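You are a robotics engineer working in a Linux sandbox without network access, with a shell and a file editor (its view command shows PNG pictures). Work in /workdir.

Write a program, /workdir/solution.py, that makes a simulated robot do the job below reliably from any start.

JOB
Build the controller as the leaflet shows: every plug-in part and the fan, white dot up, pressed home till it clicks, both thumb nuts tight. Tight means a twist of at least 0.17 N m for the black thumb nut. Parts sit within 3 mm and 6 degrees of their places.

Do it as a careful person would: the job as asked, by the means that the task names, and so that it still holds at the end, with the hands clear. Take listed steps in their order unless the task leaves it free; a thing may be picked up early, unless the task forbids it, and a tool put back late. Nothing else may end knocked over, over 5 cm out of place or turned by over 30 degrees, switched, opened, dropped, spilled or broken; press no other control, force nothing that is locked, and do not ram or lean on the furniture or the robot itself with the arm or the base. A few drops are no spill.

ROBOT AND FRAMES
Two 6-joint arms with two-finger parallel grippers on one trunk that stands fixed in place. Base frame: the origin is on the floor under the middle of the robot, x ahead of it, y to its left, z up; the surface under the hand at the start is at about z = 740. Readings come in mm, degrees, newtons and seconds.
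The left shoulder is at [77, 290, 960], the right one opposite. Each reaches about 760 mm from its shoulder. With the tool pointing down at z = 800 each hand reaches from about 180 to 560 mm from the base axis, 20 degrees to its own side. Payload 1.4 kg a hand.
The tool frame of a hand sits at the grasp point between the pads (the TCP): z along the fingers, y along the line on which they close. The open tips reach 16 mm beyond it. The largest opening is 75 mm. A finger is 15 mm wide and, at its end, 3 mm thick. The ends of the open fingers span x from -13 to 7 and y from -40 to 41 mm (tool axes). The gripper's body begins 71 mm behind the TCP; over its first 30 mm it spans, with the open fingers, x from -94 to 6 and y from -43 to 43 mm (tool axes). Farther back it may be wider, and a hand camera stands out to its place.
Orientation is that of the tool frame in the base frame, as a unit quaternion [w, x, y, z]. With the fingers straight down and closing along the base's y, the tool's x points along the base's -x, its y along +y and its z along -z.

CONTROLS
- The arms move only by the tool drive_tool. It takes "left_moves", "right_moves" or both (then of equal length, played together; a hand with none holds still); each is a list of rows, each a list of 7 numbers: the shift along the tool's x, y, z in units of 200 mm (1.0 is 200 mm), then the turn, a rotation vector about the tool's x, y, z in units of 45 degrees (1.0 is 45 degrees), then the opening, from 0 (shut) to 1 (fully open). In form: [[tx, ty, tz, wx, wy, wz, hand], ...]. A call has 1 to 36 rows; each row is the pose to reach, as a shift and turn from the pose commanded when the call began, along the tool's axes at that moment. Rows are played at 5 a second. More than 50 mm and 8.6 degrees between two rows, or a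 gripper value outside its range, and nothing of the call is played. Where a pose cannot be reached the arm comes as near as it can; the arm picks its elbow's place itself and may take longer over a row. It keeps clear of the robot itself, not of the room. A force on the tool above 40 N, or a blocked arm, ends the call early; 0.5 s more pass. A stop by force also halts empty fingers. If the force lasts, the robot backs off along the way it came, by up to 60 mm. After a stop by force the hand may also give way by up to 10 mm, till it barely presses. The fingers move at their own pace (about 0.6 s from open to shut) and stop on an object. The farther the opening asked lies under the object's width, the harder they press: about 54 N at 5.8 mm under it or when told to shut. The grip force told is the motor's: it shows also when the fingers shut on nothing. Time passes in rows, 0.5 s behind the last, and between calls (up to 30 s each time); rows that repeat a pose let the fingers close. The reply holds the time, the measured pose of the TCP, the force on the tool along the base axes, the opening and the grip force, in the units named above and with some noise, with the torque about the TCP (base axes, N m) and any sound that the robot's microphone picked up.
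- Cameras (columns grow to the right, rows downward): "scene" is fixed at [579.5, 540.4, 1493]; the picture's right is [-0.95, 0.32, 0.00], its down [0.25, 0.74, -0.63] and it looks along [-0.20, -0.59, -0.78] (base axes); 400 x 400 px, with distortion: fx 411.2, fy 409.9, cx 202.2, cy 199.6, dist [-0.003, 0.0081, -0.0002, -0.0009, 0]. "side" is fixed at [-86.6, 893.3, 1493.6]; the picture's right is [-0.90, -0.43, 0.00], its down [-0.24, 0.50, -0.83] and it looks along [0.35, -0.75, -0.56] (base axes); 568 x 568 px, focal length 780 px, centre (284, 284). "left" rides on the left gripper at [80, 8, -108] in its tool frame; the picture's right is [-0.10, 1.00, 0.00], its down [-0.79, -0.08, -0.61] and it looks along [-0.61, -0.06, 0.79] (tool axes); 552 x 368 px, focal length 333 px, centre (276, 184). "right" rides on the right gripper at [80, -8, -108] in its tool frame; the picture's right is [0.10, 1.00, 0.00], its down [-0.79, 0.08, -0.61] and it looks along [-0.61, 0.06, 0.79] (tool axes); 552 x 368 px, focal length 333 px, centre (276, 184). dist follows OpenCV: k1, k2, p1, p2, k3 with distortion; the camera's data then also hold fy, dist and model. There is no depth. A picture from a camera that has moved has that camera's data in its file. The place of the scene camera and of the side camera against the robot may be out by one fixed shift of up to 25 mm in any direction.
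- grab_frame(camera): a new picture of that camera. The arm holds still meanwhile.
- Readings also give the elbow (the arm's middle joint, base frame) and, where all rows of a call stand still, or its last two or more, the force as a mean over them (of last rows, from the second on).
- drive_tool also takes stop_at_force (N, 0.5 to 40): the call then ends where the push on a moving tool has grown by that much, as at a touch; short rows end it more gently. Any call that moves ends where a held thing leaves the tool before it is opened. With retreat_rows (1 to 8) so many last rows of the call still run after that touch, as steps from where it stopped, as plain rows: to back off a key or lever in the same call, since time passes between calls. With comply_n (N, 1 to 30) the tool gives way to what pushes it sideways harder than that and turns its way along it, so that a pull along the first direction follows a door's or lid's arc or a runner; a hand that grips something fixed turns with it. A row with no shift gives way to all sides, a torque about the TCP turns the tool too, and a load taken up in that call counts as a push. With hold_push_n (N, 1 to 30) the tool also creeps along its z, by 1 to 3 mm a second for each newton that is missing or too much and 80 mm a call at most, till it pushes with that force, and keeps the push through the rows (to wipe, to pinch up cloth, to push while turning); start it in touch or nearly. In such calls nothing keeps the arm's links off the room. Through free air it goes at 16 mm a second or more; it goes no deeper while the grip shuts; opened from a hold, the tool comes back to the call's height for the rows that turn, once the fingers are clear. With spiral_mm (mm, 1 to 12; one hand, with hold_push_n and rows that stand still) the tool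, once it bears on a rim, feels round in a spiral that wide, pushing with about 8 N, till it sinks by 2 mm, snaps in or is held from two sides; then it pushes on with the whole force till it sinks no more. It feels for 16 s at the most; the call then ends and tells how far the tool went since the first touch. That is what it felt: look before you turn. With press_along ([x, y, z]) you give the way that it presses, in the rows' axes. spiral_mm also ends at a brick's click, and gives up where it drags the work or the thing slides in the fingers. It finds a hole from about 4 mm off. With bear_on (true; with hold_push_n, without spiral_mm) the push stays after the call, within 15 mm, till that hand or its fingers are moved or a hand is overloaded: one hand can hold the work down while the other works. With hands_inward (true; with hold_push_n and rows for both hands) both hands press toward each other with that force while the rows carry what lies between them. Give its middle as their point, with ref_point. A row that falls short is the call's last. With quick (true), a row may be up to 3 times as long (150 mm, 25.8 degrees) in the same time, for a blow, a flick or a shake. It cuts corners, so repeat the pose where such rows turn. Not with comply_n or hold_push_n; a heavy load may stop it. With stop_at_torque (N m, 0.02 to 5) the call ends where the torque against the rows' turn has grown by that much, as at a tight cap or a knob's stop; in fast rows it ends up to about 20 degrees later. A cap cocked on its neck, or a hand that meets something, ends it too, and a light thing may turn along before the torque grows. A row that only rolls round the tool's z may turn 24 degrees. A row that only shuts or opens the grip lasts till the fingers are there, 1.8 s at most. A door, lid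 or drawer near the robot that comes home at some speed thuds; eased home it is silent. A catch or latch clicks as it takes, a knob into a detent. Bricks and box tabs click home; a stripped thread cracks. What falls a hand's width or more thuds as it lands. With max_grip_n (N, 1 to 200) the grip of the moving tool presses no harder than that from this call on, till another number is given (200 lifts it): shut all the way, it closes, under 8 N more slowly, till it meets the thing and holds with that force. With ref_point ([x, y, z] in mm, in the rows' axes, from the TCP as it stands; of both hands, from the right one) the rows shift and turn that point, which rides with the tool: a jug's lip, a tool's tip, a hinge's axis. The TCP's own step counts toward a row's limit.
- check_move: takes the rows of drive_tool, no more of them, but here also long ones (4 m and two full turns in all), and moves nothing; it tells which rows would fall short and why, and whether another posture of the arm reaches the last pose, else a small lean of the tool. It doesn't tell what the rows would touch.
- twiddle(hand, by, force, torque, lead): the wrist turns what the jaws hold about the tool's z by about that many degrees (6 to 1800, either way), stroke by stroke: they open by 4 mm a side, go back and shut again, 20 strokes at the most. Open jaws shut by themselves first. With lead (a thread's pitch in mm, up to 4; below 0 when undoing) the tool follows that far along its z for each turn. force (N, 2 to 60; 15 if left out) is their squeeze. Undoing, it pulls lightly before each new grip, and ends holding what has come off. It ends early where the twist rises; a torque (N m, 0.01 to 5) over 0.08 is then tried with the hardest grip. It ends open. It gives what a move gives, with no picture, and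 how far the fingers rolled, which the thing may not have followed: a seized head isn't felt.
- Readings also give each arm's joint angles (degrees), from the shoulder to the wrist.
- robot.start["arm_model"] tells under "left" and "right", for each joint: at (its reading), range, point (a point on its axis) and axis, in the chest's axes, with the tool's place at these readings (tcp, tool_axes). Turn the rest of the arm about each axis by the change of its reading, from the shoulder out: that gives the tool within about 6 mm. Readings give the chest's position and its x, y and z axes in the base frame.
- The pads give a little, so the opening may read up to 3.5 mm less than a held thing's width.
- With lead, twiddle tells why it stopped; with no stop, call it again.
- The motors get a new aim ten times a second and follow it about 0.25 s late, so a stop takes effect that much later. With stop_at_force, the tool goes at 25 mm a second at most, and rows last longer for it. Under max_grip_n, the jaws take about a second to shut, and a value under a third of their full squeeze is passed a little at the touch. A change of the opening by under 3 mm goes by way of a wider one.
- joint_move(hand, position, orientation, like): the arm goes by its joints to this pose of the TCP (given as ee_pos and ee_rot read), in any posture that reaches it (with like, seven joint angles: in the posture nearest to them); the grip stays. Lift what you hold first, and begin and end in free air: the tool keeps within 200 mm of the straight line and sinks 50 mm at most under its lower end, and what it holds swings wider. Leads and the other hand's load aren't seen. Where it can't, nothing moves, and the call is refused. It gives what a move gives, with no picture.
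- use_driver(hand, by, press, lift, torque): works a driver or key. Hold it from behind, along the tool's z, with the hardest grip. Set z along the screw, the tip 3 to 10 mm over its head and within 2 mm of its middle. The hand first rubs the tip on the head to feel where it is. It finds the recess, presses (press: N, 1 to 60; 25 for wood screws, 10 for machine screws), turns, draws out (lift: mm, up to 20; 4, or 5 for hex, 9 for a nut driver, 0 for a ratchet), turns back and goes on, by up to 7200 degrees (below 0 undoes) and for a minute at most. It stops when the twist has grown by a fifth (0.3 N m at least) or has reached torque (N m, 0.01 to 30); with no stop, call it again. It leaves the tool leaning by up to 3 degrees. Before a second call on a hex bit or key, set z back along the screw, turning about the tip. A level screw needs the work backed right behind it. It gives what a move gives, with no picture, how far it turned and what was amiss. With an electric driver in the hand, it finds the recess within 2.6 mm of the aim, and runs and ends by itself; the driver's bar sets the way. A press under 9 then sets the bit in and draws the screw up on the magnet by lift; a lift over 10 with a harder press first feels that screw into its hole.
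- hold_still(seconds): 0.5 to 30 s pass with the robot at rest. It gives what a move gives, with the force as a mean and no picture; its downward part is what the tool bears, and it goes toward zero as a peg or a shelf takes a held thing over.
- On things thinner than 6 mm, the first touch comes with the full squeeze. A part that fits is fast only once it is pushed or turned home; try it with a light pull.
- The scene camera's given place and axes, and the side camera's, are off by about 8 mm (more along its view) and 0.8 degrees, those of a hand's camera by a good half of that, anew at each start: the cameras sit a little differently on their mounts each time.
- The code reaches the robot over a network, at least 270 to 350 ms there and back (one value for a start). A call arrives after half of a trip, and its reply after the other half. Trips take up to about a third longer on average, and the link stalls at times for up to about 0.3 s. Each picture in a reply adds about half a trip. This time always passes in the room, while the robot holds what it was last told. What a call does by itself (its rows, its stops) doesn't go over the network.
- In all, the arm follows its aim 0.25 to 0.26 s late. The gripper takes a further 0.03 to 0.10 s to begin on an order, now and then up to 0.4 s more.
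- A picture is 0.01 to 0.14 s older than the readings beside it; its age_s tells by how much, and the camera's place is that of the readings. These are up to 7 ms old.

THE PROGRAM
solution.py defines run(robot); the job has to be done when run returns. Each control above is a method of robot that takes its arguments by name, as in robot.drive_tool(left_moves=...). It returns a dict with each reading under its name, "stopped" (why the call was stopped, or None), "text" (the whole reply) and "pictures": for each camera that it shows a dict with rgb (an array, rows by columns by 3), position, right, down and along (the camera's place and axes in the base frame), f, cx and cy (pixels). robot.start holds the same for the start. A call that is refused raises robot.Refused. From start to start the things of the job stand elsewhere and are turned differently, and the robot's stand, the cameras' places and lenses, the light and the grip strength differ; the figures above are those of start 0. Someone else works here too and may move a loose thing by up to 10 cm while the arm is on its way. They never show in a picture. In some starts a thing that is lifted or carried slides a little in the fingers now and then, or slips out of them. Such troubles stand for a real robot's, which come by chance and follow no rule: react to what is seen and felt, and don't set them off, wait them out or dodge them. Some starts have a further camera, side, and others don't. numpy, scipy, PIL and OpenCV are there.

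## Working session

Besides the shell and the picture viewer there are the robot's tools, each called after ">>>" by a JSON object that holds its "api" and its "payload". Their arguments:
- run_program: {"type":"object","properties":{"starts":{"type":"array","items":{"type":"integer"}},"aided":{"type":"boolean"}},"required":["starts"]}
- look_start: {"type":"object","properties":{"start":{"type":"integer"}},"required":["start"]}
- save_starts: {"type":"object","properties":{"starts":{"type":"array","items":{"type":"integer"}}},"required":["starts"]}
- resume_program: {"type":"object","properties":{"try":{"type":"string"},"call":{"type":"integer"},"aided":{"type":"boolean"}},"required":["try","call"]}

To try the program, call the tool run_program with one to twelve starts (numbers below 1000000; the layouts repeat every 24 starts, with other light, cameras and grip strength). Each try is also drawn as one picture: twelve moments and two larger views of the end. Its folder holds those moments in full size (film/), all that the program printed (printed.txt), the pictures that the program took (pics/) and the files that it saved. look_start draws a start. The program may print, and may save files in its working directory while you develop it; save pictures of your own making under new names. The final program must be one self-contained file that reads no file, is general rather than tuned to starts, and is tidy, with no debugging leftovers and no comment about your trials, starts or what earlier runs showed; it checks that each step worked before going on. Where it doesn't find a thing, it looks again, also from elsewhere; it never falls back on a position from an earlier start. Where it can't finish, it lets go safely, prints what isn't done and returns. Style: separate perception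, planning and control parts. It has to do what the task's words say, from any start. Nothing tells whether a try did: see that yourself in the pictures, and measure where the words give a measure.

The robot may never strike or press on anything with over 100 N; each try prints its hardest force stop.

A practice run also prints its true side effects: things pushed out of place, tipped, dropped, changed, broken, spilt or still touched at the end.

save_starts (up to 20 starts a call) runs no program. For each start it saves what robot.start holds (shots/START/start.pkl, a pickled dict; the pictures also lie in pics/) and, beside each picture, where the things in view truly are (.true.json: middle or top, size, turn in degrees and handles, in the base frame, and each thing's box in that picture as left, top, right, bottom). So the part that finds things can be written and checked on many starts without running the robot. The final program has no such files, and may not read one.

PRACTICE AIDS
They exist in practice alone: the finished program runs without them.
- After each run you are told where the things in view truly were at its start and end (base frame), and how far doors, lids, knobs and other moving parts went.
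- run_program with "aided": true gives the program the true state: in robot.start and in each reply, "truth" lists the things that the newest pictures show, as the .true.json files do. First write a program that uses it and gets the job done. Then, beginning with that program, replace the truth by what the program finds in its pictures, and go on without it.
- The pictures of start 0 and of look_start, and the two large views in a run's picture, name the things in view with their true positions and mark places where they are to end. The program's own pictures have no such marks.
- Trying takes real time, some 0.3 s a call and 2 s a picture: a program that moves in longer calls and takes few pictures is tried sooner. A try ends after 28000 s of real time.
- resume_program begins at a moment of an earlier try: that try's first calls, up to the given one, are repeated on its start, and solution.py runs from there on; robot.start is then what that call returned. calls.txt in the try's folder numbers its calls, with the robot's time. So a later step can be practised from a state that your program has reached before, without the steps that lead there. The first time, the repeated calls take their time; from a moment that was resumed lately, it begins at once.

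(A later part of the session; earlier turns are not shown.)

```bash
cd /workdir/dev; cat src/60_planning*
```

```text
# ======================================================================================================================
# Planning
# ======================================================================================================================

HOVER = 40.0
FINGER_PLAY = 4.0
# Hands on their way keep above this, for things that may have been put down unseen.
LOW_AIR = Shape([box(500, 0, 700, 1200, TABLE_TOP, TABLE_TOP + 30, OTHER)])


class Step:
    """A thing is to sit at `seat` in its parent's frame. It meets the posts or its socket when it is `rim` above that."""

    def __init__(self, name, parent, seat):
        self.kind, self.parent, self.seat = KINDS[name], parent, shift(*seat)
        self.on_posts, self.screwed = parent == 'base', name == 'nut'
        self.rim = POST_TOP - seat[2] - self.kind.shape.low[2] if self.on_posts else SOCKET_HEIGHT - seat[2]

    def goal(self, world):
        return world.one(self.parent).pose @ self.seat

    def is_met(self, world, thing):
        off = inv(self.goal(world)) @ thing.pose
        return np.linalg.norm(off[:3, 3]) < 2.8 and angle_between(off[:3, 2], UP) < 5


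BOARD_LEVEL = STANDOFF + BOARD_THICKNESS
BRIDGE_LEVEL = BOARD_LEVEL + SPACER_LENGTH + BRIDGE_THICKNESS
LEAFLET = [Step('board', 'base', (0, 0, BOARD_LEVEL)),
           *[Step(name, 'board', (x, y, 1)) for name, x, y in SOCKETS],
           *[Step('spacer', 'base', (x, y, BOARD_LEVEL)) for x, y in POSTS],
           Step('bridge', 'base', (0, POSTS[0][1], BRIDGE_LEVEL)),
           *[Step('nut', 'base', (x, y, BRIDGE_LEVEL)) for x, y in POSTS],
           Step('fan', 'bridge', (0, 0, 1))]


def clearance(shape, poses, obstacles, enough=15.0):
    """How far a shape at each of the poses stays from the table and the obstacles, as far as that is under `enough`."""
    corners, backward = apply_each(poses, shape.corners), np.linalg.inv(poses)
    least = np.minimum(corners[..., 2].min(1) - TABLE_TOP, enough)
    for other, T in obstacles:
        near = shape.distance(apply_each(backward, apply(T, [other.middle])))[:, 0] < other.radius + enough
        near &= least > -5
        if near.any():
            points = apply(T, other.points)
            least[near] = np.minimum(least[near], other.distance(apply(inv(T), corners[near])).min(1))
            for solid, own in zip(shape.solids, np.split(corners[near], shape.first_corner[1:], 1)):
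                inside = ((points > own.min((0, 1)) - enough) & (points < own.max((0, 1)) + enough)).all(1)
                if inside.any():
                    planes = (np.array(solid.planes) * [1, 1, 1, -1] @ backward[near]).astype(np.float32)
                    gaps = planes[..., :3] @ points[inside].T.astype(np.float32) + planes[..., 3:]
                    least[near] = np.minimum(least[near], gaps.max(1).min(1))
    return least


def raised(tools, height):
    """Tool poses drawn back upward, in the plane of the fingers."""
    closing = tools[..., :3, 1]
    above = tools.copy()
    above[..., :3, 3] += unit(UP - closing * closing[..., 2:]) * height
    return above


class Grasps:
    """The ways to pinch a kind of thing: the tool's `poses` in the thing's frame, the `widths`, and how poor each is.

    Grasps with the same rotation form a group, for which its leader stands in rough reckonings."""

    def __init__(self, kind):
        found = []
        for axes, x, y, length, width, bottom, top in kind.holds:
            middle, size = np.array([x, y, (bottom + top) / 2]), np.array([length, width, top - bottom])
            for axis, sign in itertools.product(axes, (1, -1) if len(kind.symmetries) == 1 else (1,)):
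                found += [(T, width, flaw + 0.7 * (axis == kind.weak_axis))
                          for T, width, flaw in self.round_block(kind.shape, middle, size, sign * np.eye(3)['xy'.index(axis)])]
        self.poses, self.widths, self.flaws = (np.array(column) for column in zip(*sorted(found, key=lambda grasp: grasp[2])))
        rotations = np.round(self.poses[:, :3, :3].reshape(-1, 9) * 100).astype(int)
        _, self.leaders, self.groups = np.unique(rotations, axis=0, return_index=True, return_inverse=True)

    @staticmethod
    def round_block(shape, middle, size, closing):
        width, face_size = abs(closing @ size), size * (1 - np.abs(closing))
        cells = (np.arange(24) + 0.5) / 24 - 0.5
        face = middle + np.array([[u, u, v] for u in cells for v in cells]) * face_size
        cell_area = face_size[:2].sum() * face_size[2] / len(face)
        poses, flaws = [], []
        for pitch in range(-180, 180, 5):
            R = np.array([np.cross(closing, -UP), closing, -UP]).T @ ry(pitch)
            x, _, z = (face @ R).T
            for depth, aside in itertools.product((4.5, 7, 10, 14), (0, -3, 3)):
                behind = z.min() + depth - z
                across = x - x[behind > 0].mean() - aside
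                padded = (behind > 1) & (across < 5.5) & (across > -3.5 - 0.85 * behind)
                if padded.sum() * cell_area > 7:
                    poses.append(pose(R, R @ [x[behind > 0].mean() + aside, middle @ closing, z.min() + depth - 16]))
                    lever = np.linalg.norm((face[padded].mean(0) - middle)[:2])
                    flaws.append(3 / np.sqrt(padded.sum() * cell_area / 4) + 0.015 * lever ** 2 + 0.01 * aside ** 2)
        poses, fingers = np.array(poses), hand_shape(width + 0.6)
        free = np.minimum(fingers.distance(apply_each(np.linalg.inv(poses), shape.points)).min(1),
                          shape.distance(apply_each(poses, fingers.corners)).min(1)) > 0.2
        return [(T, width, flaw) for T, flaw, ok in zip(poses, flaws, free) if ok]


grasps_of = functools.lru_cache(None)(Grasps)


@functools.lru_cache(64)
def above_ground(kind, up):
    """Which grasps, under each symmetry, come from above when `up` (in the thing's frame) points upward."""
    grasps, up = grasps_of(kind), np.array(up)
    ups = np.einsum('j,sgjk->sgk', up, (kind.symmetries[:, None] @ grasps.poses)[..., :3, :])
    lowest = (ups[..., :3] @ hand_shape(16).corners.T).min(-1) + ups[..., 3] - (kind.shape.corners @ up).min()
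    return (ups[..., 2] < -0.4) & (np.abs(ups[..., 1]) < 0.75), lowest > 0.5


class Stop:
    """A pose at which a thing is taken up or set down, with the cost of doing so by each hand with each grasp.

    The costs are rough until it is checked. The fingers open by `play` on each side."""

    def __init__(self, world, thing, T, rise=HOVER, play=FINGER_PLAY):
        self.world, self.thing, self.pose, self.rise, self.play, self.checked = world, thing, T, rise, play, False
        self.grasps = grasps_of(thing.kind)
        self.usable, clear = above_ground(thing.kind, tuple(T[2, :3].round(3)))
        rough = self.posture_costs(self.tools(self.grasps.leaders))[..., self.grasps.groups.ravel()]
        self.costs = np.where(self.usable & clear, rough, np.inf)

    def tools(self, which=slice(None)):
        return (self.pose @ self.thing.kind.symmetries)[:, None] @ self.grasps.poses[which]

    def posture_costs(self, tools):
        strains = [np.maximum(strain(arm.joints_for(tools)), strain(arm.joints_for(raised(tools, self.rise)))) for arm in self.world.arms.values()]
        return (1.5 * np.array(strains) + 2 * (1 + tools[..., 2, 2])).astype(np.float32)

    def check(self):
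        """Reckons each grasp, with the cost of coming close to the things around, and of being like one that has failed."""
        tools, obstacles = self.tools(), self.world.obstacles([self.thing])
        self.costs[:], self.checked = np.inf, True
        self.costs[:, self.usable] = self.posture_costs(tools[self.usable])
        for width in np.unique(self.grasps.widths):
            which = np.isfinite(self.costs).any(0) & (self.grasps.widths == width)
            if which.any():
                room = clearance(hand_shape(width, self.play), tools[which], obstacles, 8)
                self.costs[:, which] += np.where(room > -2.5, 3 * np.exp(-room / 1.5), np.inf)
        for hand, tool in self.thing.failures:
            alike = (tools[..., :3, :3] * tool[:3, :3]).sum((-1, -2)) > 1 + 2 * np.cos(20 * RAD)
            self.costs[HANDS.index(hand)] += 1.5 * (alike & (np.linalg.norm(tools[..., :3, 3] - tool[:3, 3], axis=-1) < 30))
        return self

    def best(self):
        return self.costs.min(1)

    def turn(self, k, grasp):
        """The thing's own symmetry under which this hand has this grasp best."""
        return self.thing.kind.symmetries[self.costs[k, :, grasp].argmin()]


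class Transfer:
    """One carry: the hand takes the thing at thing.pose @ take @ grasp and brings it to target @ leave @ grasp."""

    def __init__(self, start, end, k, grasp, final):
        self.thing, self.hand, self.final, self.target = start.thing, HANDS[k], final, end.pose
        self.grasp, self.width = start.grasps.poses[grasp], start.grasps.widths[grasp]
        self.opening = self.width + 2 * start.play
        self.take, self.leave = inv(self.thing.pose) @ start.pose @ start.turn(k, grasp), end.turn(k, grasp)


class Planner:
    REGRASP_COST = 3.0

    def __init__(self, world):
        self.world = world

    def transfer(self, thing, step):
        """The next carry toward the step's goal, or None. If need be the hand comes askew, and its pads turn the thing into line."""
        end = Stop(self.world, thing, step.goal(self.world), step.rim + 18).check()
        for askew in (0,) if thing.kind.large or thing.kind.round else (0, 18, -18, 32, -32):
            start = Stop(self.world, thing, about(rz(askew), thing.middle) @ thing.pose, play=FINGER_PLAY + abs(askew) / 4)
            transfer = self.first_carry(start.check(), end, step.screwed)
            if transfer:
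                return transfer
        return None

    def first_carry(self, start, end, screwed):
        """The first carry on the cheapest way, which may lead over free spots; None if there is no way."""
        thing, grasps, flaws = start.thing, start.grasps, start.grasps.flaws.astype(np.float32)
        taking, finishing = start.best() + flaws, end.best() + flaws
        if screwed:
            lean, roll = np.arccos(np.clip(-grasps.poses[:, 2, 2], -1, 1)) / RAD, np.isfinite(end.costs).mean(1)
            centred = np.linalg.norm(grasps.poses[:, :2, 3] + 11 * grasps.poses[:, :2, 2], axis=1) < 2
            finishing += np.where(centred & (lean < 21) & (roll > 0.2), 12 * (0.63 - roll) + np.sqrt(lean) / 2, np.inf)
        stops = self.way_stations(thing) if np.isfinite(taking.min()) and (taking + finishing).min() > self.REGRASP_COST + 2.5 else []
        costs = np.array([stop.best() for stop in stops], np.float32).reshape((-1,) + taking.shape)
        while True:
            onward, rests = [finishing], []
            for _ in range(3 if stops else 0):
                rests.append((costs + (flaws + onward[-1])).min((1, 2)) + self.REGRASP_COST)
                onward.append((costs + rests[-1][:, None, None]).min(0))
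            totals = [(taking + cost).min() for cost in onward]
            if not np.isfinite(min(totals)):
                return None
            way, here = [], taking
            for level in range(int(np.argmin(totals)), -1, -1):
                k, grasp = np.unravel_index((here + onward[level]).argmin(), here.shape)
                index = (costs[:, k, grasp] + rests[level - 1]).argmin() if level else None
                way.append((index, k, grasp))
                here = costs[index] + flaws if level else None
            unchecked = {index for index, _, _ in way[:-1] if not stops[index].checked}
            if not unchecked:
                index, k, grasp = way[0]
                return Transfer(start, end if index is None else stops[index], k, grasp, index is None)
            for index in unchecked:
                costs[index] = stops[index].check().best()

    def way_stations(self, thing):
        """Ways to set a thing down for a new grip: upright, and also on its side unless it is upright already."""
        kind = thing.kind
        turns = [rz(yaw) for yaw in np.arange(0, 360 / len(kind.symmetries), 30)]
        if thing.pose[2, 2] < 0.7:
            sides = [rx(90)] if len(kind.symmetries) > 2 else [rx(90), rx(-90) if len(kind.symmetries) == 1 else ry(90)]
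            turns += [rz(yaw) @ side for side in sides for yaw in range(0, 360, 45)]
        return [Stop(self.world, thing, resting(thing.shape, R, *spot)) for spot in self.free_spots(thing) for R in turns]

    def free_spots(self, thing, count=8):
        """Spots (x, y, ground) in easy reach, some way apart, with room around them."""
        world, radius = self.world, thing.shape.radius
        grid = np.array(list(itertools.product(range(300, 570, 10), range(-400, 401, 10))))
        spots = np.c_[grid, world.ground(grid)]
        room = np.where(np.abs(world.inside_mat(spots)) > 0.8 * radius + 4, radius + 40, 0)
        for shape, T in world.obstacles([thing]) + world.rests:
            for solid in shape.solids:
                corners = apply(T, solid.corners)
                if corners[:, 2].max() > TABLE_TOP + MAT_THICKNESS + 2:
                    outline = cv2.convexHull(corners[:, :2].astype(np.float32))
                    room = np.minimum(room, [-cv2.pointPolygonTest(outline, spot, True) for spot in grid.tolist()])
        far = np.sort([np.linalg.norm(grid - SHOULDER[hand][:2], axis=1) for hand in HANDS], 0)
        merit = np.where(room > radius + 8, room - 0.06 * np.maximum(far[1] - 480, 0) - 0.2 * np.maximum(far[0] - 450, 0), -np.inf)
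        chosen = []
        while len(chosen) < count and np.isfinite(merit.max()):
            chosen.append(spots[merit.argmax()])
            merit[np.linalg.norm(spots - chosen[-1], axis=1) < 80] = -np.inf
        return chosen

    def viewpoint(self, target, distance, earlier, prefer):
        """A hand and tool pose that show the target above the fingertips, from another side than the `earlier` cameras."""
        world, choices = self.world, []
        obstacles = world.obstacles()
        turns = np.array([pose(rz(yaw) @ rx(roll) @ ry(pitch) @ DOWN)
                          for yaw in range(-180, 180, 20) for pitch in range(-50, 31, 10) for roll in (-20, 0, 20)])
        for hand in HANDS:
            arm = world.arms[hand]
            ray = arm.eye[:3, :3] @ unit([0, -0.27, 1])
            tools = turns.copy()
            tools[:, :3, 3] = target - turns[:, :3, :3] @ (arm.eye[:3, 3] + distance * ray)
            sight = turns[:, :3, :3] @ ray
            cost = strain(arm.joints_for(tools)) + ((np.arccos(-sight[:, 2]) / RAD - 28) / 22) ** 2 + 0.5 * (hand != prefer)
            for camera in earlier:
                cost += 2 * np.exp(-(np.arccos(np.clip(sight @ unit(target - camera[:3, 3]), -1, 1)) / RAD / 28) ** 2)
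            some = [k for k in np.argsort(cost)[:40] if np.isfinite(cost[k])]
            if some:
                room = clearance(hand_shape(FULL_OPENING / 2, FULL_OPENING / 4), tools[some], obstacles + [(LOW_AIR, np.eye(4))], 25)
                line = target - sight[some, None] * np.arange(20, distance, 4)[:, None]
                hidden = np.min([np.full(len(some), 9.0)] + [shape.distance(apply(inv(T), line)).min(1) for shape, T in obstacles], 0) < 5
                choices += [(cost[k] + 1.5 * h + 3 * (r < 24), hand, tools[k]) for k, r, h in zip(some, room, hidden) if r > 12]
        return min(choices, key=lambda choice: choice[0])[1:] if choices else (None, None)

    def suits(self, hand, thing, T, width):
        """Whether the hand can bring the thing to T as it holds it now."""
        tools = (T @ inv(thing.grip))[None]
        room = clearance(hand_shape(round(width), FINGER_PLAY), tools, self.world.obstacles(), 8)
        return room[0] > -3.5 and np.isfinite(strain(self.world.arms[hand].joints_for(tools))[0])

    def roll_range(self, hand, thing, T):
        """The widest span of turns about its axis through which the hand can take the thing at T: (lowest, highest)."""
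        yaws = np.arange(-360, 360, 5.0)
        tools = np.array([T @ pose(rz(yaw)) @ inv(thing.grip) for yaw in yaws])
        usable = np.isfinite(strain(self.world.arms[hand].joints_for(tools)))
        usable &= clearance(hand_shape(25, FINGER_PLAY), tools, self.world.fixtures, 20) > 15
        spans = [span for span in np.split(np.arange(len(yaws)), np.flatnonzero(np.diff(usable)) + 1) if usable[span[0]]]
        span = max(spans, key=len, default=[0])
        return yaws[span[0]] + 5, yaws[span[-1]] - 5

    def route(self, hand, start, end, opening):
        """Postures from start to end, close enough together for the robot, that arch over whatever is in the way."""
        arm, load, obstacles = self.world.arms[hand], self.world.load_of(hand), self.world.obstacles() + [(LOW_AIR, np.eye(4))]
        best = None
        for lean, fold in ((0, 0), (4, 0), (8, 0), (13, 0), (19, 4), (26, 10), (34, 20)):
            def posture(share):
                joints = start + share * (end - start)
                arch = np.sin(np.pi * share) ** 0.6 if 0 < share < 1 else 0.0
                joints = joints + arch * np.array([0, -lean, fold, lean - fold, 0, 0])
                return np.clip(joints, np.minimum(JOINT_LOW, np.minimum(start, end)), np.maximum(JOINT_HIGH, np.maximum(start, end)))
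            fine = np.array([posture(share) for share in np.linspace(0, 1, 61)])
            tools = np.array([arm.true_pose(joints) for joints in fine])
            room = clearance(hand_shape(round(opening), 3), tools, obstacles, 25)
            if load:
                room = np.minimum(room, clearance(load.shape, tools @ load.grip, obstacles, 25))
            from_start, to_end = (np.linalg.norm(tools[:, :3, 3] - tools[k, :3, 3], axis=1) for k in (0, -1))
            wanted = np.minimum(22, np.minimum(room[0] - 2 + 0.2 * from_start, room[-1] - 2 + 0.2 * to_end))
            lack = (wanted - room).max()
            if best is None or lack < best[0]:
                best = lack, fine, tools
            if lack <= 0:
                break
        _, fine, tools = best
        steps = [twist(inv(a) @ b) for a, b in zip(tools, tools[1:])]
        progress = np.cumsum([0] + [max(np.linalg.norm(s[:3]) / 38, np.linalg.norm(s[3:]) / 7.5, 1e-6) for s in steps])
        marks = np.linspace(0, progress[-1], int(progress[-1]) + 2)[1:]
        return np.array([np.interp(marks, progress, column) for column in fine.T]).T
```

```bash
cd /workdir/dev; cat src/55_finder* src/45_search*
```

```text
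# ======================================================================================================================
# Perception: finding the things
# ======================================================================================================================

class Sighting:
    """A pose at which pictures may show a thing. From a `merit` of 1 on they show it clearly."""

    def __init__(self, kind, T, merit):
        self.pose, self.middle, self.merit, self.clear = T, apply(T, kind.shape.middle), merit, merit >= 1


class Finder:
    """Finds things in pictures and enters them into the world."""

    STANDING = {'holders': MAT_THICKNESS, 'board': MAT_THICKNESS + REST_HEIGHT, 'base': MAT_THICKNESS, 'bridge': MAT_THICKNESS + REST_HEIGHT}
    FARTHEST = 790

    def __init__(self, world):
        self.world = world

    def single_views(self, pictures, kind, bottom, doubt):
        """Where single pictures show a large thing, the clearest first: (length of outline on edges, picture, pose seen from the camera)."""
        swept = [(score, picture, T) for picture in pictures
                 for score, T in sweep(TopView([picture], 5), kind.shape, bottom, yaws=(0, 360 / len(kind.symmetries)))]
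        found = []
        for _, picture, T in sorted(swept, key=lambda entry: -entry[0])[:7]:
            guesses = [inv(picture.camera) @ T @ pose(rz(turn)) for turn in range(0, 360 // len(kind.symmetries), 180)]
            fit = max((Fit(picture, kind.shape, X, doubt) for X in guesses), key=lambda fit: fit.support)
            if fit.good(0.55):
                found.append(((fit.support - 0.45) * fit.seen * fit.pose[2, 3] / picture.f, picture, fit.pose))
        return sorted(found, key=lambda entry: -entry[0])

    def set_up(self, pictures):
        """Finds the large things, and with them the errors of the arms."""
        world = self.world
        sightings = {name: self.single_views(pictures, KINDS[name], TABLE_TOP + height, spread(6, 6, 20, 4, 4, 4))
                     for name, height in self.STANDING.items()}
        for name, height in self.STANDING.items():
            thing, kind = world.one(name), KINDS[name]
            for _, picture, X in sightings[name]:
                world.note_move(picture.hand, picture.joints)
                T = world.camera(picture) @ X
                if thing is None:
                    thing = Thing(kind, T)
                    world.put(thing, resting(kind.shape, rz(yaw_of(T)), *thing.middle[:2], TABLE_TOP + height),
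                              spread(40, 40, 0.2 if name == 'holders' else 6, 0.15, 0.15, 8))
                turn = min(kind.symmetries, key=lambda turn: abs(wrap(yaw_of(T @ turn) - yaw_of(thing.pose))))
                world.measure(picture, thing, guess=X @ turn)
        if any(world.lacks(KINDS[name]) for name in self.STANDING):
            return False
        world.rests = [(thing.shape, thing.pose) for thing in world.of_kind('board') + world.of_kind('bridge')]
        for thing in world.things:
            bottom = thing.pose[2, 3] + thing.shape.low[2] - TABLE_TOP
            world.pin(thing, 2, min(np.array([0, MAT_THICKNESS, MAT_THICKNESS + REST_HEIGHT]) - bottom, key=abs), 0.25)
        for picture in pictures:
            world.observe(picture)
        return True

    def relocate(self, pictures, thing):
        """Finds a large thing anew. What is built together with it has moved along."""
        world, kind = self.world, thing.kind
        together = world.assembly() if thing in world.assembly() else []
        bottom = thing.pose[2, 3] + kind.shape.low[2] if together else TABLE_TOP + MAT_THICKNESS + 4
        for _, picture, X in self.single_views(pictures, kind, bottom, spread(6, 6, 20, 6, 6, 4))[:1]:
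            T = picture.camera @ X
            T = min(T @ kind.symmetries, key=lambda turned: abs(wrap(yaw_of(turned) - yaw_of(thing.pose))))
            move = flat(*T[:2, 3], thing.pose[2, 3], yaw_of(T)) @ inv(flat(*thing.pose[:3, 3], yaw_of(thing.pose)))
            for member in together:
                world.put(member, move @ member.pose, spread(3, 3, 0.3, 0.15, 0.15, 1.5))
            if not together:
                world.put(thing, T, spread(3, 3, 4, 2, 2, 1.5))
            return True
        return False

    def find_fixtures(self, pictures):
        """Enters the leaflet, the green cloth and the blue binder as obstacles."""
        view = TopView(pictures, 3)
        view.allowed = view.xy[..., 0] > self.world.one('holders').middle[0] + 100
        self.world.fixtures += [(STAND, T) for _, T in sweep(view, CARD, TABLE_TOP, yaws=(-30, 30))]
        for stuff, height, taper in ((GREEN, 40, 0.6), (BLUE, 330, 1.0)):
            patches = (view.mean([self.unexplained(picture, stuff) for picture in pictures], TABLE_TOP) > 0.4) & self.open_cells(view)
            patches = cv2.morphologyEx(patches.astype(np.uint8), cv2.MORPH_OPEN, np.ones((7, 7)))
            patches = cv2.dilate(patches, np.ones((7, 7))) if stuff == BLUE else patches
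            for contour in cv2.findContours(patches, cv2.RETR_EXTERNAL, cv2.CHAIN_APPROX_SIMPLE)[0]:
                if cv2.contourArea(contour) * view.cell ** 2 > 2600:
                    columns, rows = cv2.approxPolyDP(cv2.convexHull(contour), 1, True)[:, 0].T
                    foot = view.xy[rows, columns]
                    top = foot.mean(0) + taper * (foot - foot.mean(0))
                    solid = Solid([(*p, TABLE_TOP) for p in foot], [(*p, TABLE_TOP + height) for p in top], stuff)
                    self.world.fixtures.append((Shape([solid]), np.eye(4)))

    def open_cells(self, view):
        """The cells that no tall fixture stands on."""
        points = np.dstack([view.xy, np.full(view.xy.shape[:2], TABLE_TOP + 1)])
        return np.all([shape.distance(apply(inv(T), points)) > 0 for shape, T in self.world.fixtures if shape.high[2] - shape.low[2] > 45], 0)

    def unexplained(self, picture, stuff):
        """The picture's likeness to a stuff, but nowhere above 0 where a known thing accounts for it."""
        alike = (BLACK, HOLE, GREY, METAL, MIRROR) if stuff == BLACK else (stuff,)
        solids = [(apply(thing.pose, solid.corners), solid.stuff) for thing in self.world.things if not thing.hand for solid in thing.shape.solids]
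        known = np.zeros(picture.free.shape, np.uint8)
        for corners, own in sorted(solids, key=lambda solid: solid[0][:, 2].max()):
            picture.fill(known, apply(inv(picture.camera), corners), int(own in alike))
        return np.minimum(likeness(picture, stuff), 1 - cv2.dilate(known, np.ones((7, 7))))

    def polish(self, pictures, kind, T, level):
        """Fits a pose to the edges in several pictures. Returns it with the mean share of its outline that lies on edges."""
        upright = level and abs(T[2, 2]) > 0.99
        doubt = spread(2.5, 2.5, 2, *[1 if upright else 8] * 2, 0.01 if kind.round and upright else 8, frame=T)
        centred = adjoint(shift(*kind.shape.middle))
        doubt, sway, supports = centred @ doubt @ centred.T, spread(0.8, 0.8, 0.8, 0.3, 0.3, 0.3), []
        for picture in pictures + pictures[:1]:
            others = self.world.around(picture, picture.camera, Thing(kind, T), T)
            fit = Fit(picture, kind.shape, inv(picture.camera) @ T, doubt + sway, others)
            supports.append((fit.support - 0.01 * fit.surprise, fit.seen + 1))
            if fit.good(0.35):
                gain = doubt @ np.linalg.inv(doubt + sway)
                T = T @ untwist(gain @ fit.twist)
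                doubt = doubt - gain @ (doubt + sway - np.linalg.inv(np.linalg.inv(doubt + sway) + fit.information)) @ gain.T
        supports, weights = zip(*supports[1:])
        return T, np.average(supports, weights=weights)

    @staticmethod
    def closest(pictures, kind, point):
        """The three pictures that show a thing at the point best."""
        rated = []
        for picture in pictures:
            ring = apply(inv(picture.camera), point + 0.6 * kind.shape.radius * np.vstack([np.eye(3), -np.eye(3)]))
            shown = np.mean(picture.shows(picture.project(ring)))
            if ring[0, 2] > 60 and shown > 0.4:
                rated.append((ring[0, 2] / shown ** 2, picture))
        return [picture for _, picture in sorted(rated, key=lambda entry: entry[0])[:3]]

    def identify(self, pictures, kind, point, leaning):
        """The best sighting of a small thing near the point."""
        pictures, best = self.closest(pictures, kind, point), (-1, resting(kind.shape, np.eye(3), *point[:2], TABLE_TOP), 0)
        if pictures and kind.colour == WHITE:
            return max([Sighting(kind, *best[1:]), *self.tubes(TopView(pictures, 1.2, point[:2], (70, 70)), kind, 1, point)], key=lambda s: s.merit)
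        stuffs = set(kind.shape.stuff) & {kind.colour, BLACK, WHITE}
        evidence = [{stuff: self.unexplained(picture, stuff) for stuff in stuffs} for picture in pictures]
        for score, T, level in best_attitudes(pictures, evidence, kind, point, self.world.ground(point[:2]), leaning) if pictures else ():
            T, support = self.polish(pictures, kind, T, level)
            if 0.7 * min(score, 0.9) + support + 0.03 * level > best[0]:
                best = 0.7 * min(score, 0.9) + support + 0.03 * level, T, min(support / 0.48, 0.6 + 5 * score)
        return Sighting(kind, *best[1:])

    def tubes(self, view, kind, count, point=None):
        """Sightings of a pale tube, standing or lying, by its edges alone."""
        ground, found = self.world.ground(view.xy), []
        for other in self.world.of_kind(kind.name):
            view.allowed &= np.linalg.norm(view.xy - other.middle[:2], axis=2) > 12
        if point is not None:
            view.allowed &= np.linalg.norm(view.xy - point[:2], axis=2) < 25
        for tilt, yaws, needed in ((0, (0, 1), 0.27), (90, (0, 180), 0.42)):
            for score, T in sweep(view, kind.shape, ground, tilt, yaws, count):
                found.append(Sighting(kind, T, score / needed))
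        return found

    def spots(self, view, kind, count):
        """Places at which the pictures show the colour of a kind of thing."""
        height = self.world.ground(view.xy) + kind.shape.middle[2]
        colour = view.mean([np.maximum(self.unexplained(picture, kind.colour), 0) for picture in view.pictures], height)
        size = kind.shape.radius / view.cell
        disc = cv2.getStructuringElement(cv2.MORPH_ELLIPSE, (2 * round(0.7 * size) + 1,) * 2).astype(np.float32)
        inside, around = cv2.filter2D(colour, -1, disc / disc.sum()), cv2.GaussianBlur(colour, (0, 0), 1.3 * size)
        score = cv2.GaussianBlur(inside, (0, 0), 0.2 * size) - 1.3 * around - 0.004
        return [np.r_[view.xy[cell], height[cell]] for cell in view.peaks(score, kind.shape.radius, count)]

    def sightings(self, pictures, kind, leaning=False):
        """Where the pictures may show small things of a kind that are not known yet, the clearest first."""
        view, count = TopView(pictures, 1.5 if kind.colour == WHITE else 2.5), kind.count - len(self.world.of_kind(kind.name)) + 2
        view.allowed = self.open_cells(view) & (view.xy[..., 0] < self.FARTHEST)
        if kind.colour == WHITE:
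            found = self.tubes(view, kind, count)
        else:
            found = [self.identify(pictures, kind, point, leaning) for point in self.spots(view, kind, count)]
        found.sort(key=lambda sighting: -sighting.merit)
        return [s for k, s in enumerate(found) if all(np.linalg.norm(s.middle - other.middle) > 0.8 * kind.shape.radius for other in found[:k])]

    def enter(self, thing, sighting, picture=None):
        """Puts a small thing into the world, and ties it to the camera if one has just seen it."""
        T, shape = sighting.pose, thing.shape
        tilt = angle_between(T[:3, 2], UP)
        if tilt < 8:
            T = pose(turn_onto(T[:3, 2], UP) @ T[:3, :3], T[:3, 3])
            T[:3, 3] += sighting.middle - apply(T, shape.middle)
            ground = float(self.world.ground(sighting.middle[:2]))
            T[2, 3] = ground if abs(T[2, 3] - ground) < 3.5 else T[2, 3]
        doubt = spread(2, 2, 0.5, 0.5, 0.5, 0.01 if thing.kind.round else 4) if tilt < 8 else spread(2, 2, 1.5, 3, 3, 3, frame=T)
        self.world.put(thing, T, doubt)
        if picture:
            self.world.measure(picture, thing)
        return thing
# ======================================================================================================================
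# Perception: searching pictures for a shape
# ======================================================================================================================

# For each colour: its hue, how far the hue may be off, and the saturation from which a pixel counts.
TINTS = {GREEN: (135, 45, 0.25), YELLOW: (55, 13, 0.55), ORANGE: (30, 14, 0.5), RED: (2, 18, 0.45), PURPLE: (-78, 38, 0.25),
         BLUE: (-143, 24, 0.33)}


def likeness(picture, stuff):
    """How much each pixel looks like the stuff, from -1 to 1."""
    if stuff not in picture.likenesses:
        light = np.log(picture.smooth + 10)
        warm, lime = (light @ np.array([[1, 0], [-0.5, 0.866], [-0.5, -0.866]], np.float32)).transpose(2, 0, 1)
        saturation = np.hypot(warm, lime)
        if stuff in TINTS:
            hue, play, least = TINTS[stuff]
            like = np.minimum((saturation - least) / (0.35 * least), (play - np.abs(wrap(np.arctan2(lime, warm) / RAD - hue))) / 4)
        else:
            grey = light.mean(2)
            coarse = cv2.medianBlur(cv2.resize(grey * picture.free, None, fx=0.25, fy=0.25, interpolation=cv2.INTER_AREA), 5)
            around = cv2.morphologyEx(coarse, cv2.MORPH_CLOSE, cv2.getStructuringElement(cv2.MORPH_ELLIPSE, (31, 31)))
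            dark = (cv2.resize(around, grey.shape[::-1]) - grey - 0.62) / 0.25
            like = np.minimum(-dark if stuff == WHITE else dark, (0.45 - saturation) / 0.15)
        picture.likenesses[stuff] = np.clip(like, -1, 1).astype(np.float32)
    return picture.likenesses[stuff]


class TopView:
    """A grid of square cells over the part of the table that some pictures show. They are redrawn into it as seen from above."""

    def __init__(self, pictures, cell, middle=(525, 0), reach=(355, 560)):
        self.pictures, self.cell = pictures, cell
        axes = [np.arange(at - half, at + half, cell) for at, half in zip(middle, reach)]
        self.xy = np.stack(np.meshgrid(*axes, indexing='ij'), -1).astype(np.float32)
        x, y, w, h = cv2.boundingRect(np.any([self.pixels(picture, TABLE_TOP)[1] for picture in pictures], 0).astype(np.uint8))
        self.xy = self.xy[y:y + max(h, 3), x:x + max(w, 3)].copy()
        self.allowed = np.ones(self.xy.shape[:2], bool)

    def pixels(self, picture, height):
        """Where the picture shows each cell at that height (a number or a map), and whether it does."""
        points = np.dstack([self.xy, np.broadcast_to(np.float32(height), self.xy.shape[:2])])
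        to_camera = inv(picture.camera).astype(np.float32)
        points = cv2.transform(points, to_camera[:3])
        pixels = points[..., :2] * (picture.f / np.maximum(points[..., 2:], 1)) + picture.centre.astype(np.float32)
        shown = cv2.remap(picture.free, pixels, None, cv2.INTER_LINEAR, borderValue=0) > 0.99
        return pixels, shown & (points[..., 2] > 60)

    def mean(self, maps, height):
        """The mean of the pictures' maps in each cell; it is drawn toward 0 where few pictures show the cell."""
        total, count = 0.0, 0.3
        for picture, values in zip(self.pictures, maps):
            pixels, shown = self.pixels(picture, height)
            total, count = total + shown * sample(values, pixels), count + shown
        return (total / count).astype(np.float32)

    def peaks(self, score, apart, count):
        """The allowed cells with the highest peaks of the score above 0, some way apart."""
        score, found = score * (self.allowed & (score >= cv2.dilate(score, np.ones((3, 3))))), []
        while len(found) < count and score.max() > 0:
            i, j = np.unravel_index(score.argmax(), score.shape)
            found.append((i, j))
            cv2.circle(score, (int(j), int(i)), int(apart / self.cell), 0, -1)
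        return found


@functools.lru_cache(None)
def top_edges(shape, tilt, spacing):
    """The edges of a tilted shape that show from above: points, outward directions, and the stuffs inside and outside."""
    half, distance = int(shape.radius / spacing * 4) + 8, 3000
    picture = Picture(dict(rgb=np.zeros((2 * half, 2 * half, 3)), f=distance / spacing * 4, cx=half, cy=half,
                           right=(1, 0, 0), down=(0, -1, 0), along=(0, 0, -1), position=(0, 0, distance)))
    T = resting(shape, ry(tilt), 0, 0, 0)
    outline = Outline(picture, shape, inv(picture.camera) @ T, spacing=4, margin=2)
    normal = outline.locate(inv(picture.camera) @ T)[2]
    return apply(T, outline.points), np.arctan2(-normal[:, 1], normal[:, 0]) / RAD, outline.inside, outline.outside


def sweep(view, shape, ground, tilt=0, yaws=(0, 360), count=1):
    """Tries a shape in every cell and turn against the edges in the pictures. Returns the best (score, pose)."""
    points, directions, insides, outsides = top_edges(shape, tilt, max(shape.radius / 14, 1.5 * view.cell))
    levels = (np.round(points[:, 2] / (3 * view.cell)) * 3 * view.cell).tolist()
    contrasts = list(map(tuple, CONTRAST[insides, outsides].tolist()))
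    pad = int(shape.radius / view.cell) + 2
    lights = [np.log(cv2.GaussianBlur(picture.rgb, (0, 0), 0.5 * view.cell) + 10) for picture in view.pictures]

    @functools.lru_cache(None)
    def falls(level):
        found = []
        for picture, light in zip(view.pictures, lights):
            pixels, shown = view.pixels(picture, ground + level)
            shown = cv2.erode(shown.astype(np.uint8), np.ones((3, 3)))
            x, y, w, h = cv2.boundingRect(shown)
            if w:
                part = np.s_[y:y + h, x:x + w]
                top = sample(light, pixels[part])
                found.append((part, shown[part], *[-cv2.Sobel(top, -1, k, 1 - k) / 4 for k in (0, 1)]))
        return found

    @functools.lru_cache(None)
    def response(level, contrast, direction):
        total, seen = np.zeros((2,) + view.xy.shape[:2], np.float32)
        for part, shown, along_x, along_y in falls(level):
            fall = cv2.addWeighted(along_x, np.cos(direction * RAD), along_y, np.sin(direction * RAD), 0)
            fall = cv2.transform(fall, np.array([contrast])) if any(contrast) else cv2.transform(np.abs(fall), np.full((1, 3), 1 / 3))
            total[part] += shown * (np.clip(fall / 0.25, -0.2, 1) - 0.3)
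            seen[part] += shown
        return cv2.copyMakeBorder(total / (seen + 0.3), pad, pad, pad, pad, cv2.BORDER_CONSTANT)

    rows, columns = view.xy.shape[:2]
    best, best_yaw = np.zeros((2, rows, columns), np.float32)
    for yaw in np.arange(*yaws, 1.8 * view.cell / shape.radius / RAD):
        score = np.zeros_like(best)
        cells = np.round(points @ rz(yaw)[:2].T / view.cell).astype(int) + pad
        for (i, j), level, contrast, direction in zip(cells.tolist(), levels, contrasts, (np.round((directions + yaw) / 30) % 12 * 30).tolist()):
            score += response(level, contrast, direction)[i:i + rows, j:j + columns]
        best_yaw[score > best] = yaw
        np.maximum(best, score, out=best)
    ground = np.broadcast_to(ground, best.shape)
    return [(best[cell] / len(points), resting(shape, rz(best_yaw[cell]) @ ry(tilt), *view.xy[cell], ground[cell]))
            for cell in view.peaks(best, shape.radius / 2, count)]


@functools.lru_cache(None)
def attitudes(kind, leaning):
    """Rotations in which a kind of thing may lie, and whether each rests on a flat side."""
    found, period = [], 360 / len(kind.symmetries)
    for tilt in (0, 15, 35, 55, 75, 90, 110, 135, 160, 180):
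        for azimuth in np.arange(0, period, 90 / round(4 * np.sin(tilt * RAD))) if tilt % 180 else [0]:
            level = tilt % 90 == 0 and azimuth % 90 == 0
            if level or leaning:
                found += [(rz(yaw) @ ry(tilt) @ rz(azimuth), level) for yaw in np.arange(0, 360 if tilt % 180 else period, 10 if level else 18)]
    return [np.array(column) for column in zip(*found)]


def agreement(picture, evidence, kind, turns, point, reach=10):
    """How well the colours in a picture suit a thing at the point: a score for each turn and each shift in the picture.

    `evidence` holds the picture's likeness to each stuff. Also returns the shifts for steps along x, y and z."""
    shape, to_camera = kind.shape, inv(picture.camera)
    cell, centre = shape.radius / 15, apply(to_camera, point)
    at, scale, half = picture.project(centre), picture.f / centre[2] * cell, 17
    cells = lambda points: (picture.project(apply(to_camera, points)) - at) / scale
    steps = np.arange(-half - reach, half + reach + 1)
    pixels = at + scale * np.stack(np.meshgrid(steps, steps), -1)
    shown = picture.shows(pixels)

    labels = np.zeros((len(turns), 2 * half + 1, 2 * half + 1), np.uint8)
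    solids = sorted(shape.solids, key=lambda solid: solid.corners[:, 2].mean())
    corners = [np.round((cells((solid.corners - shape.middle) @ turns.transpose(0, 2, 1) + point) + half) * 24).astype(np.int32) for solid in solids]
    for k, from_above in enumerate(turns[:, :, 2] @ (picture.camera[:3, 3] - point) > 0):
        canvas = np.zeros((6 * half + 1,) * 2, np.uint8)
        for solid, outline in list(zip(solids, corners))[::1 if from_above else -1]:
            cv2.fillConvexPoly(canvas, cv2.convexHull(outline[k]), BLACK if solid.stuff == HOLE else solid.stuff, shift=3)
        labels[k] = canvas[::3, ::3]

    score = 0
    for stuff, values in evidence.items():
        window = np.maximum(sample(values, pixels), -0.3 if stuff == BLUE else -1) * shown * (1 if stuff == kind.colour else 0.6)
        patches = np.lib.stride_tricks.sliding_window_view(window.astype(np.float32), labels.shape[1:]).reshape((2 * reach + 1) ** 2, -1)
        score = score + (labels == stuff).reshape(len(turns), -1).astype(np.float32) @ patches.T
    area = (labels == kind.colour).sum((1, 2)).mean()
    return score.reshape(-1, 2 * reach + 1, 2 * reach + 1) / area, cells(point + np.eye(3))


def best_attitudes(pictures, evidences, kind, point, ground, leaning):
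    """The poses near the point that suit the colours in the pictures best: (score, pose, whether it rests on a flat side)."""
    shape, (turns, level) = kind.shape, attitudes(kind, leaning)
    steps = np.arange(-9, 10) * shape.radius / 15
    offsets = np.array(list(itertools.product(steps, steps, (0, 3, 6, 9))), np.float32)
    rise = (ground - point[2] - ((shape.corners - shape.middle) @ turns[:, 2].T).min(0)).astype(np.float32)
    total = np.zeros((len(turns), len(offsets)), np.float32) - 0.05 * (offsets[:, 2] > 0) - 0.04 * ~level[:, None]
    for picture, evidence in zip(pictures, evidences):
        score, shifts = agreement(picture, evidence, kind, turns, point)
        reach = score.shape[1] // 2
        column, row = (np.clip(offsets @ along + rise[:, None] * along[2] + reach + 0.5, 0, 2 * reach).astype(int) for along in shifts.T.astype(np.float32))
        total += score[np.arange(len(turns))[:, None], row, column] / len(pictures)
    scores, places = total.max(1), point + offsets[total.argmax(1)] + rise[:, None] * UP
    found = []
    for group, count in ((level, 3), (~level, 2)):
        merit = np.where(group, scores, -np.inf)
        for _ in range(count):
            k = merit.argmax()
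            if merit[k] > max(scores.max() - 0.3, -0.05):
                found.append((scores[k], pose(turns[k], places[k] - turns[k] @ shape.middle), level[k]))
            merit[np.einsum('nij,sij->ns', turns, turns[k] @ kind.symmetries[:, :3, :3]).max(1) > 1 + 2 * np.cos(35 * RAD)] = -np.inf
    return found
```

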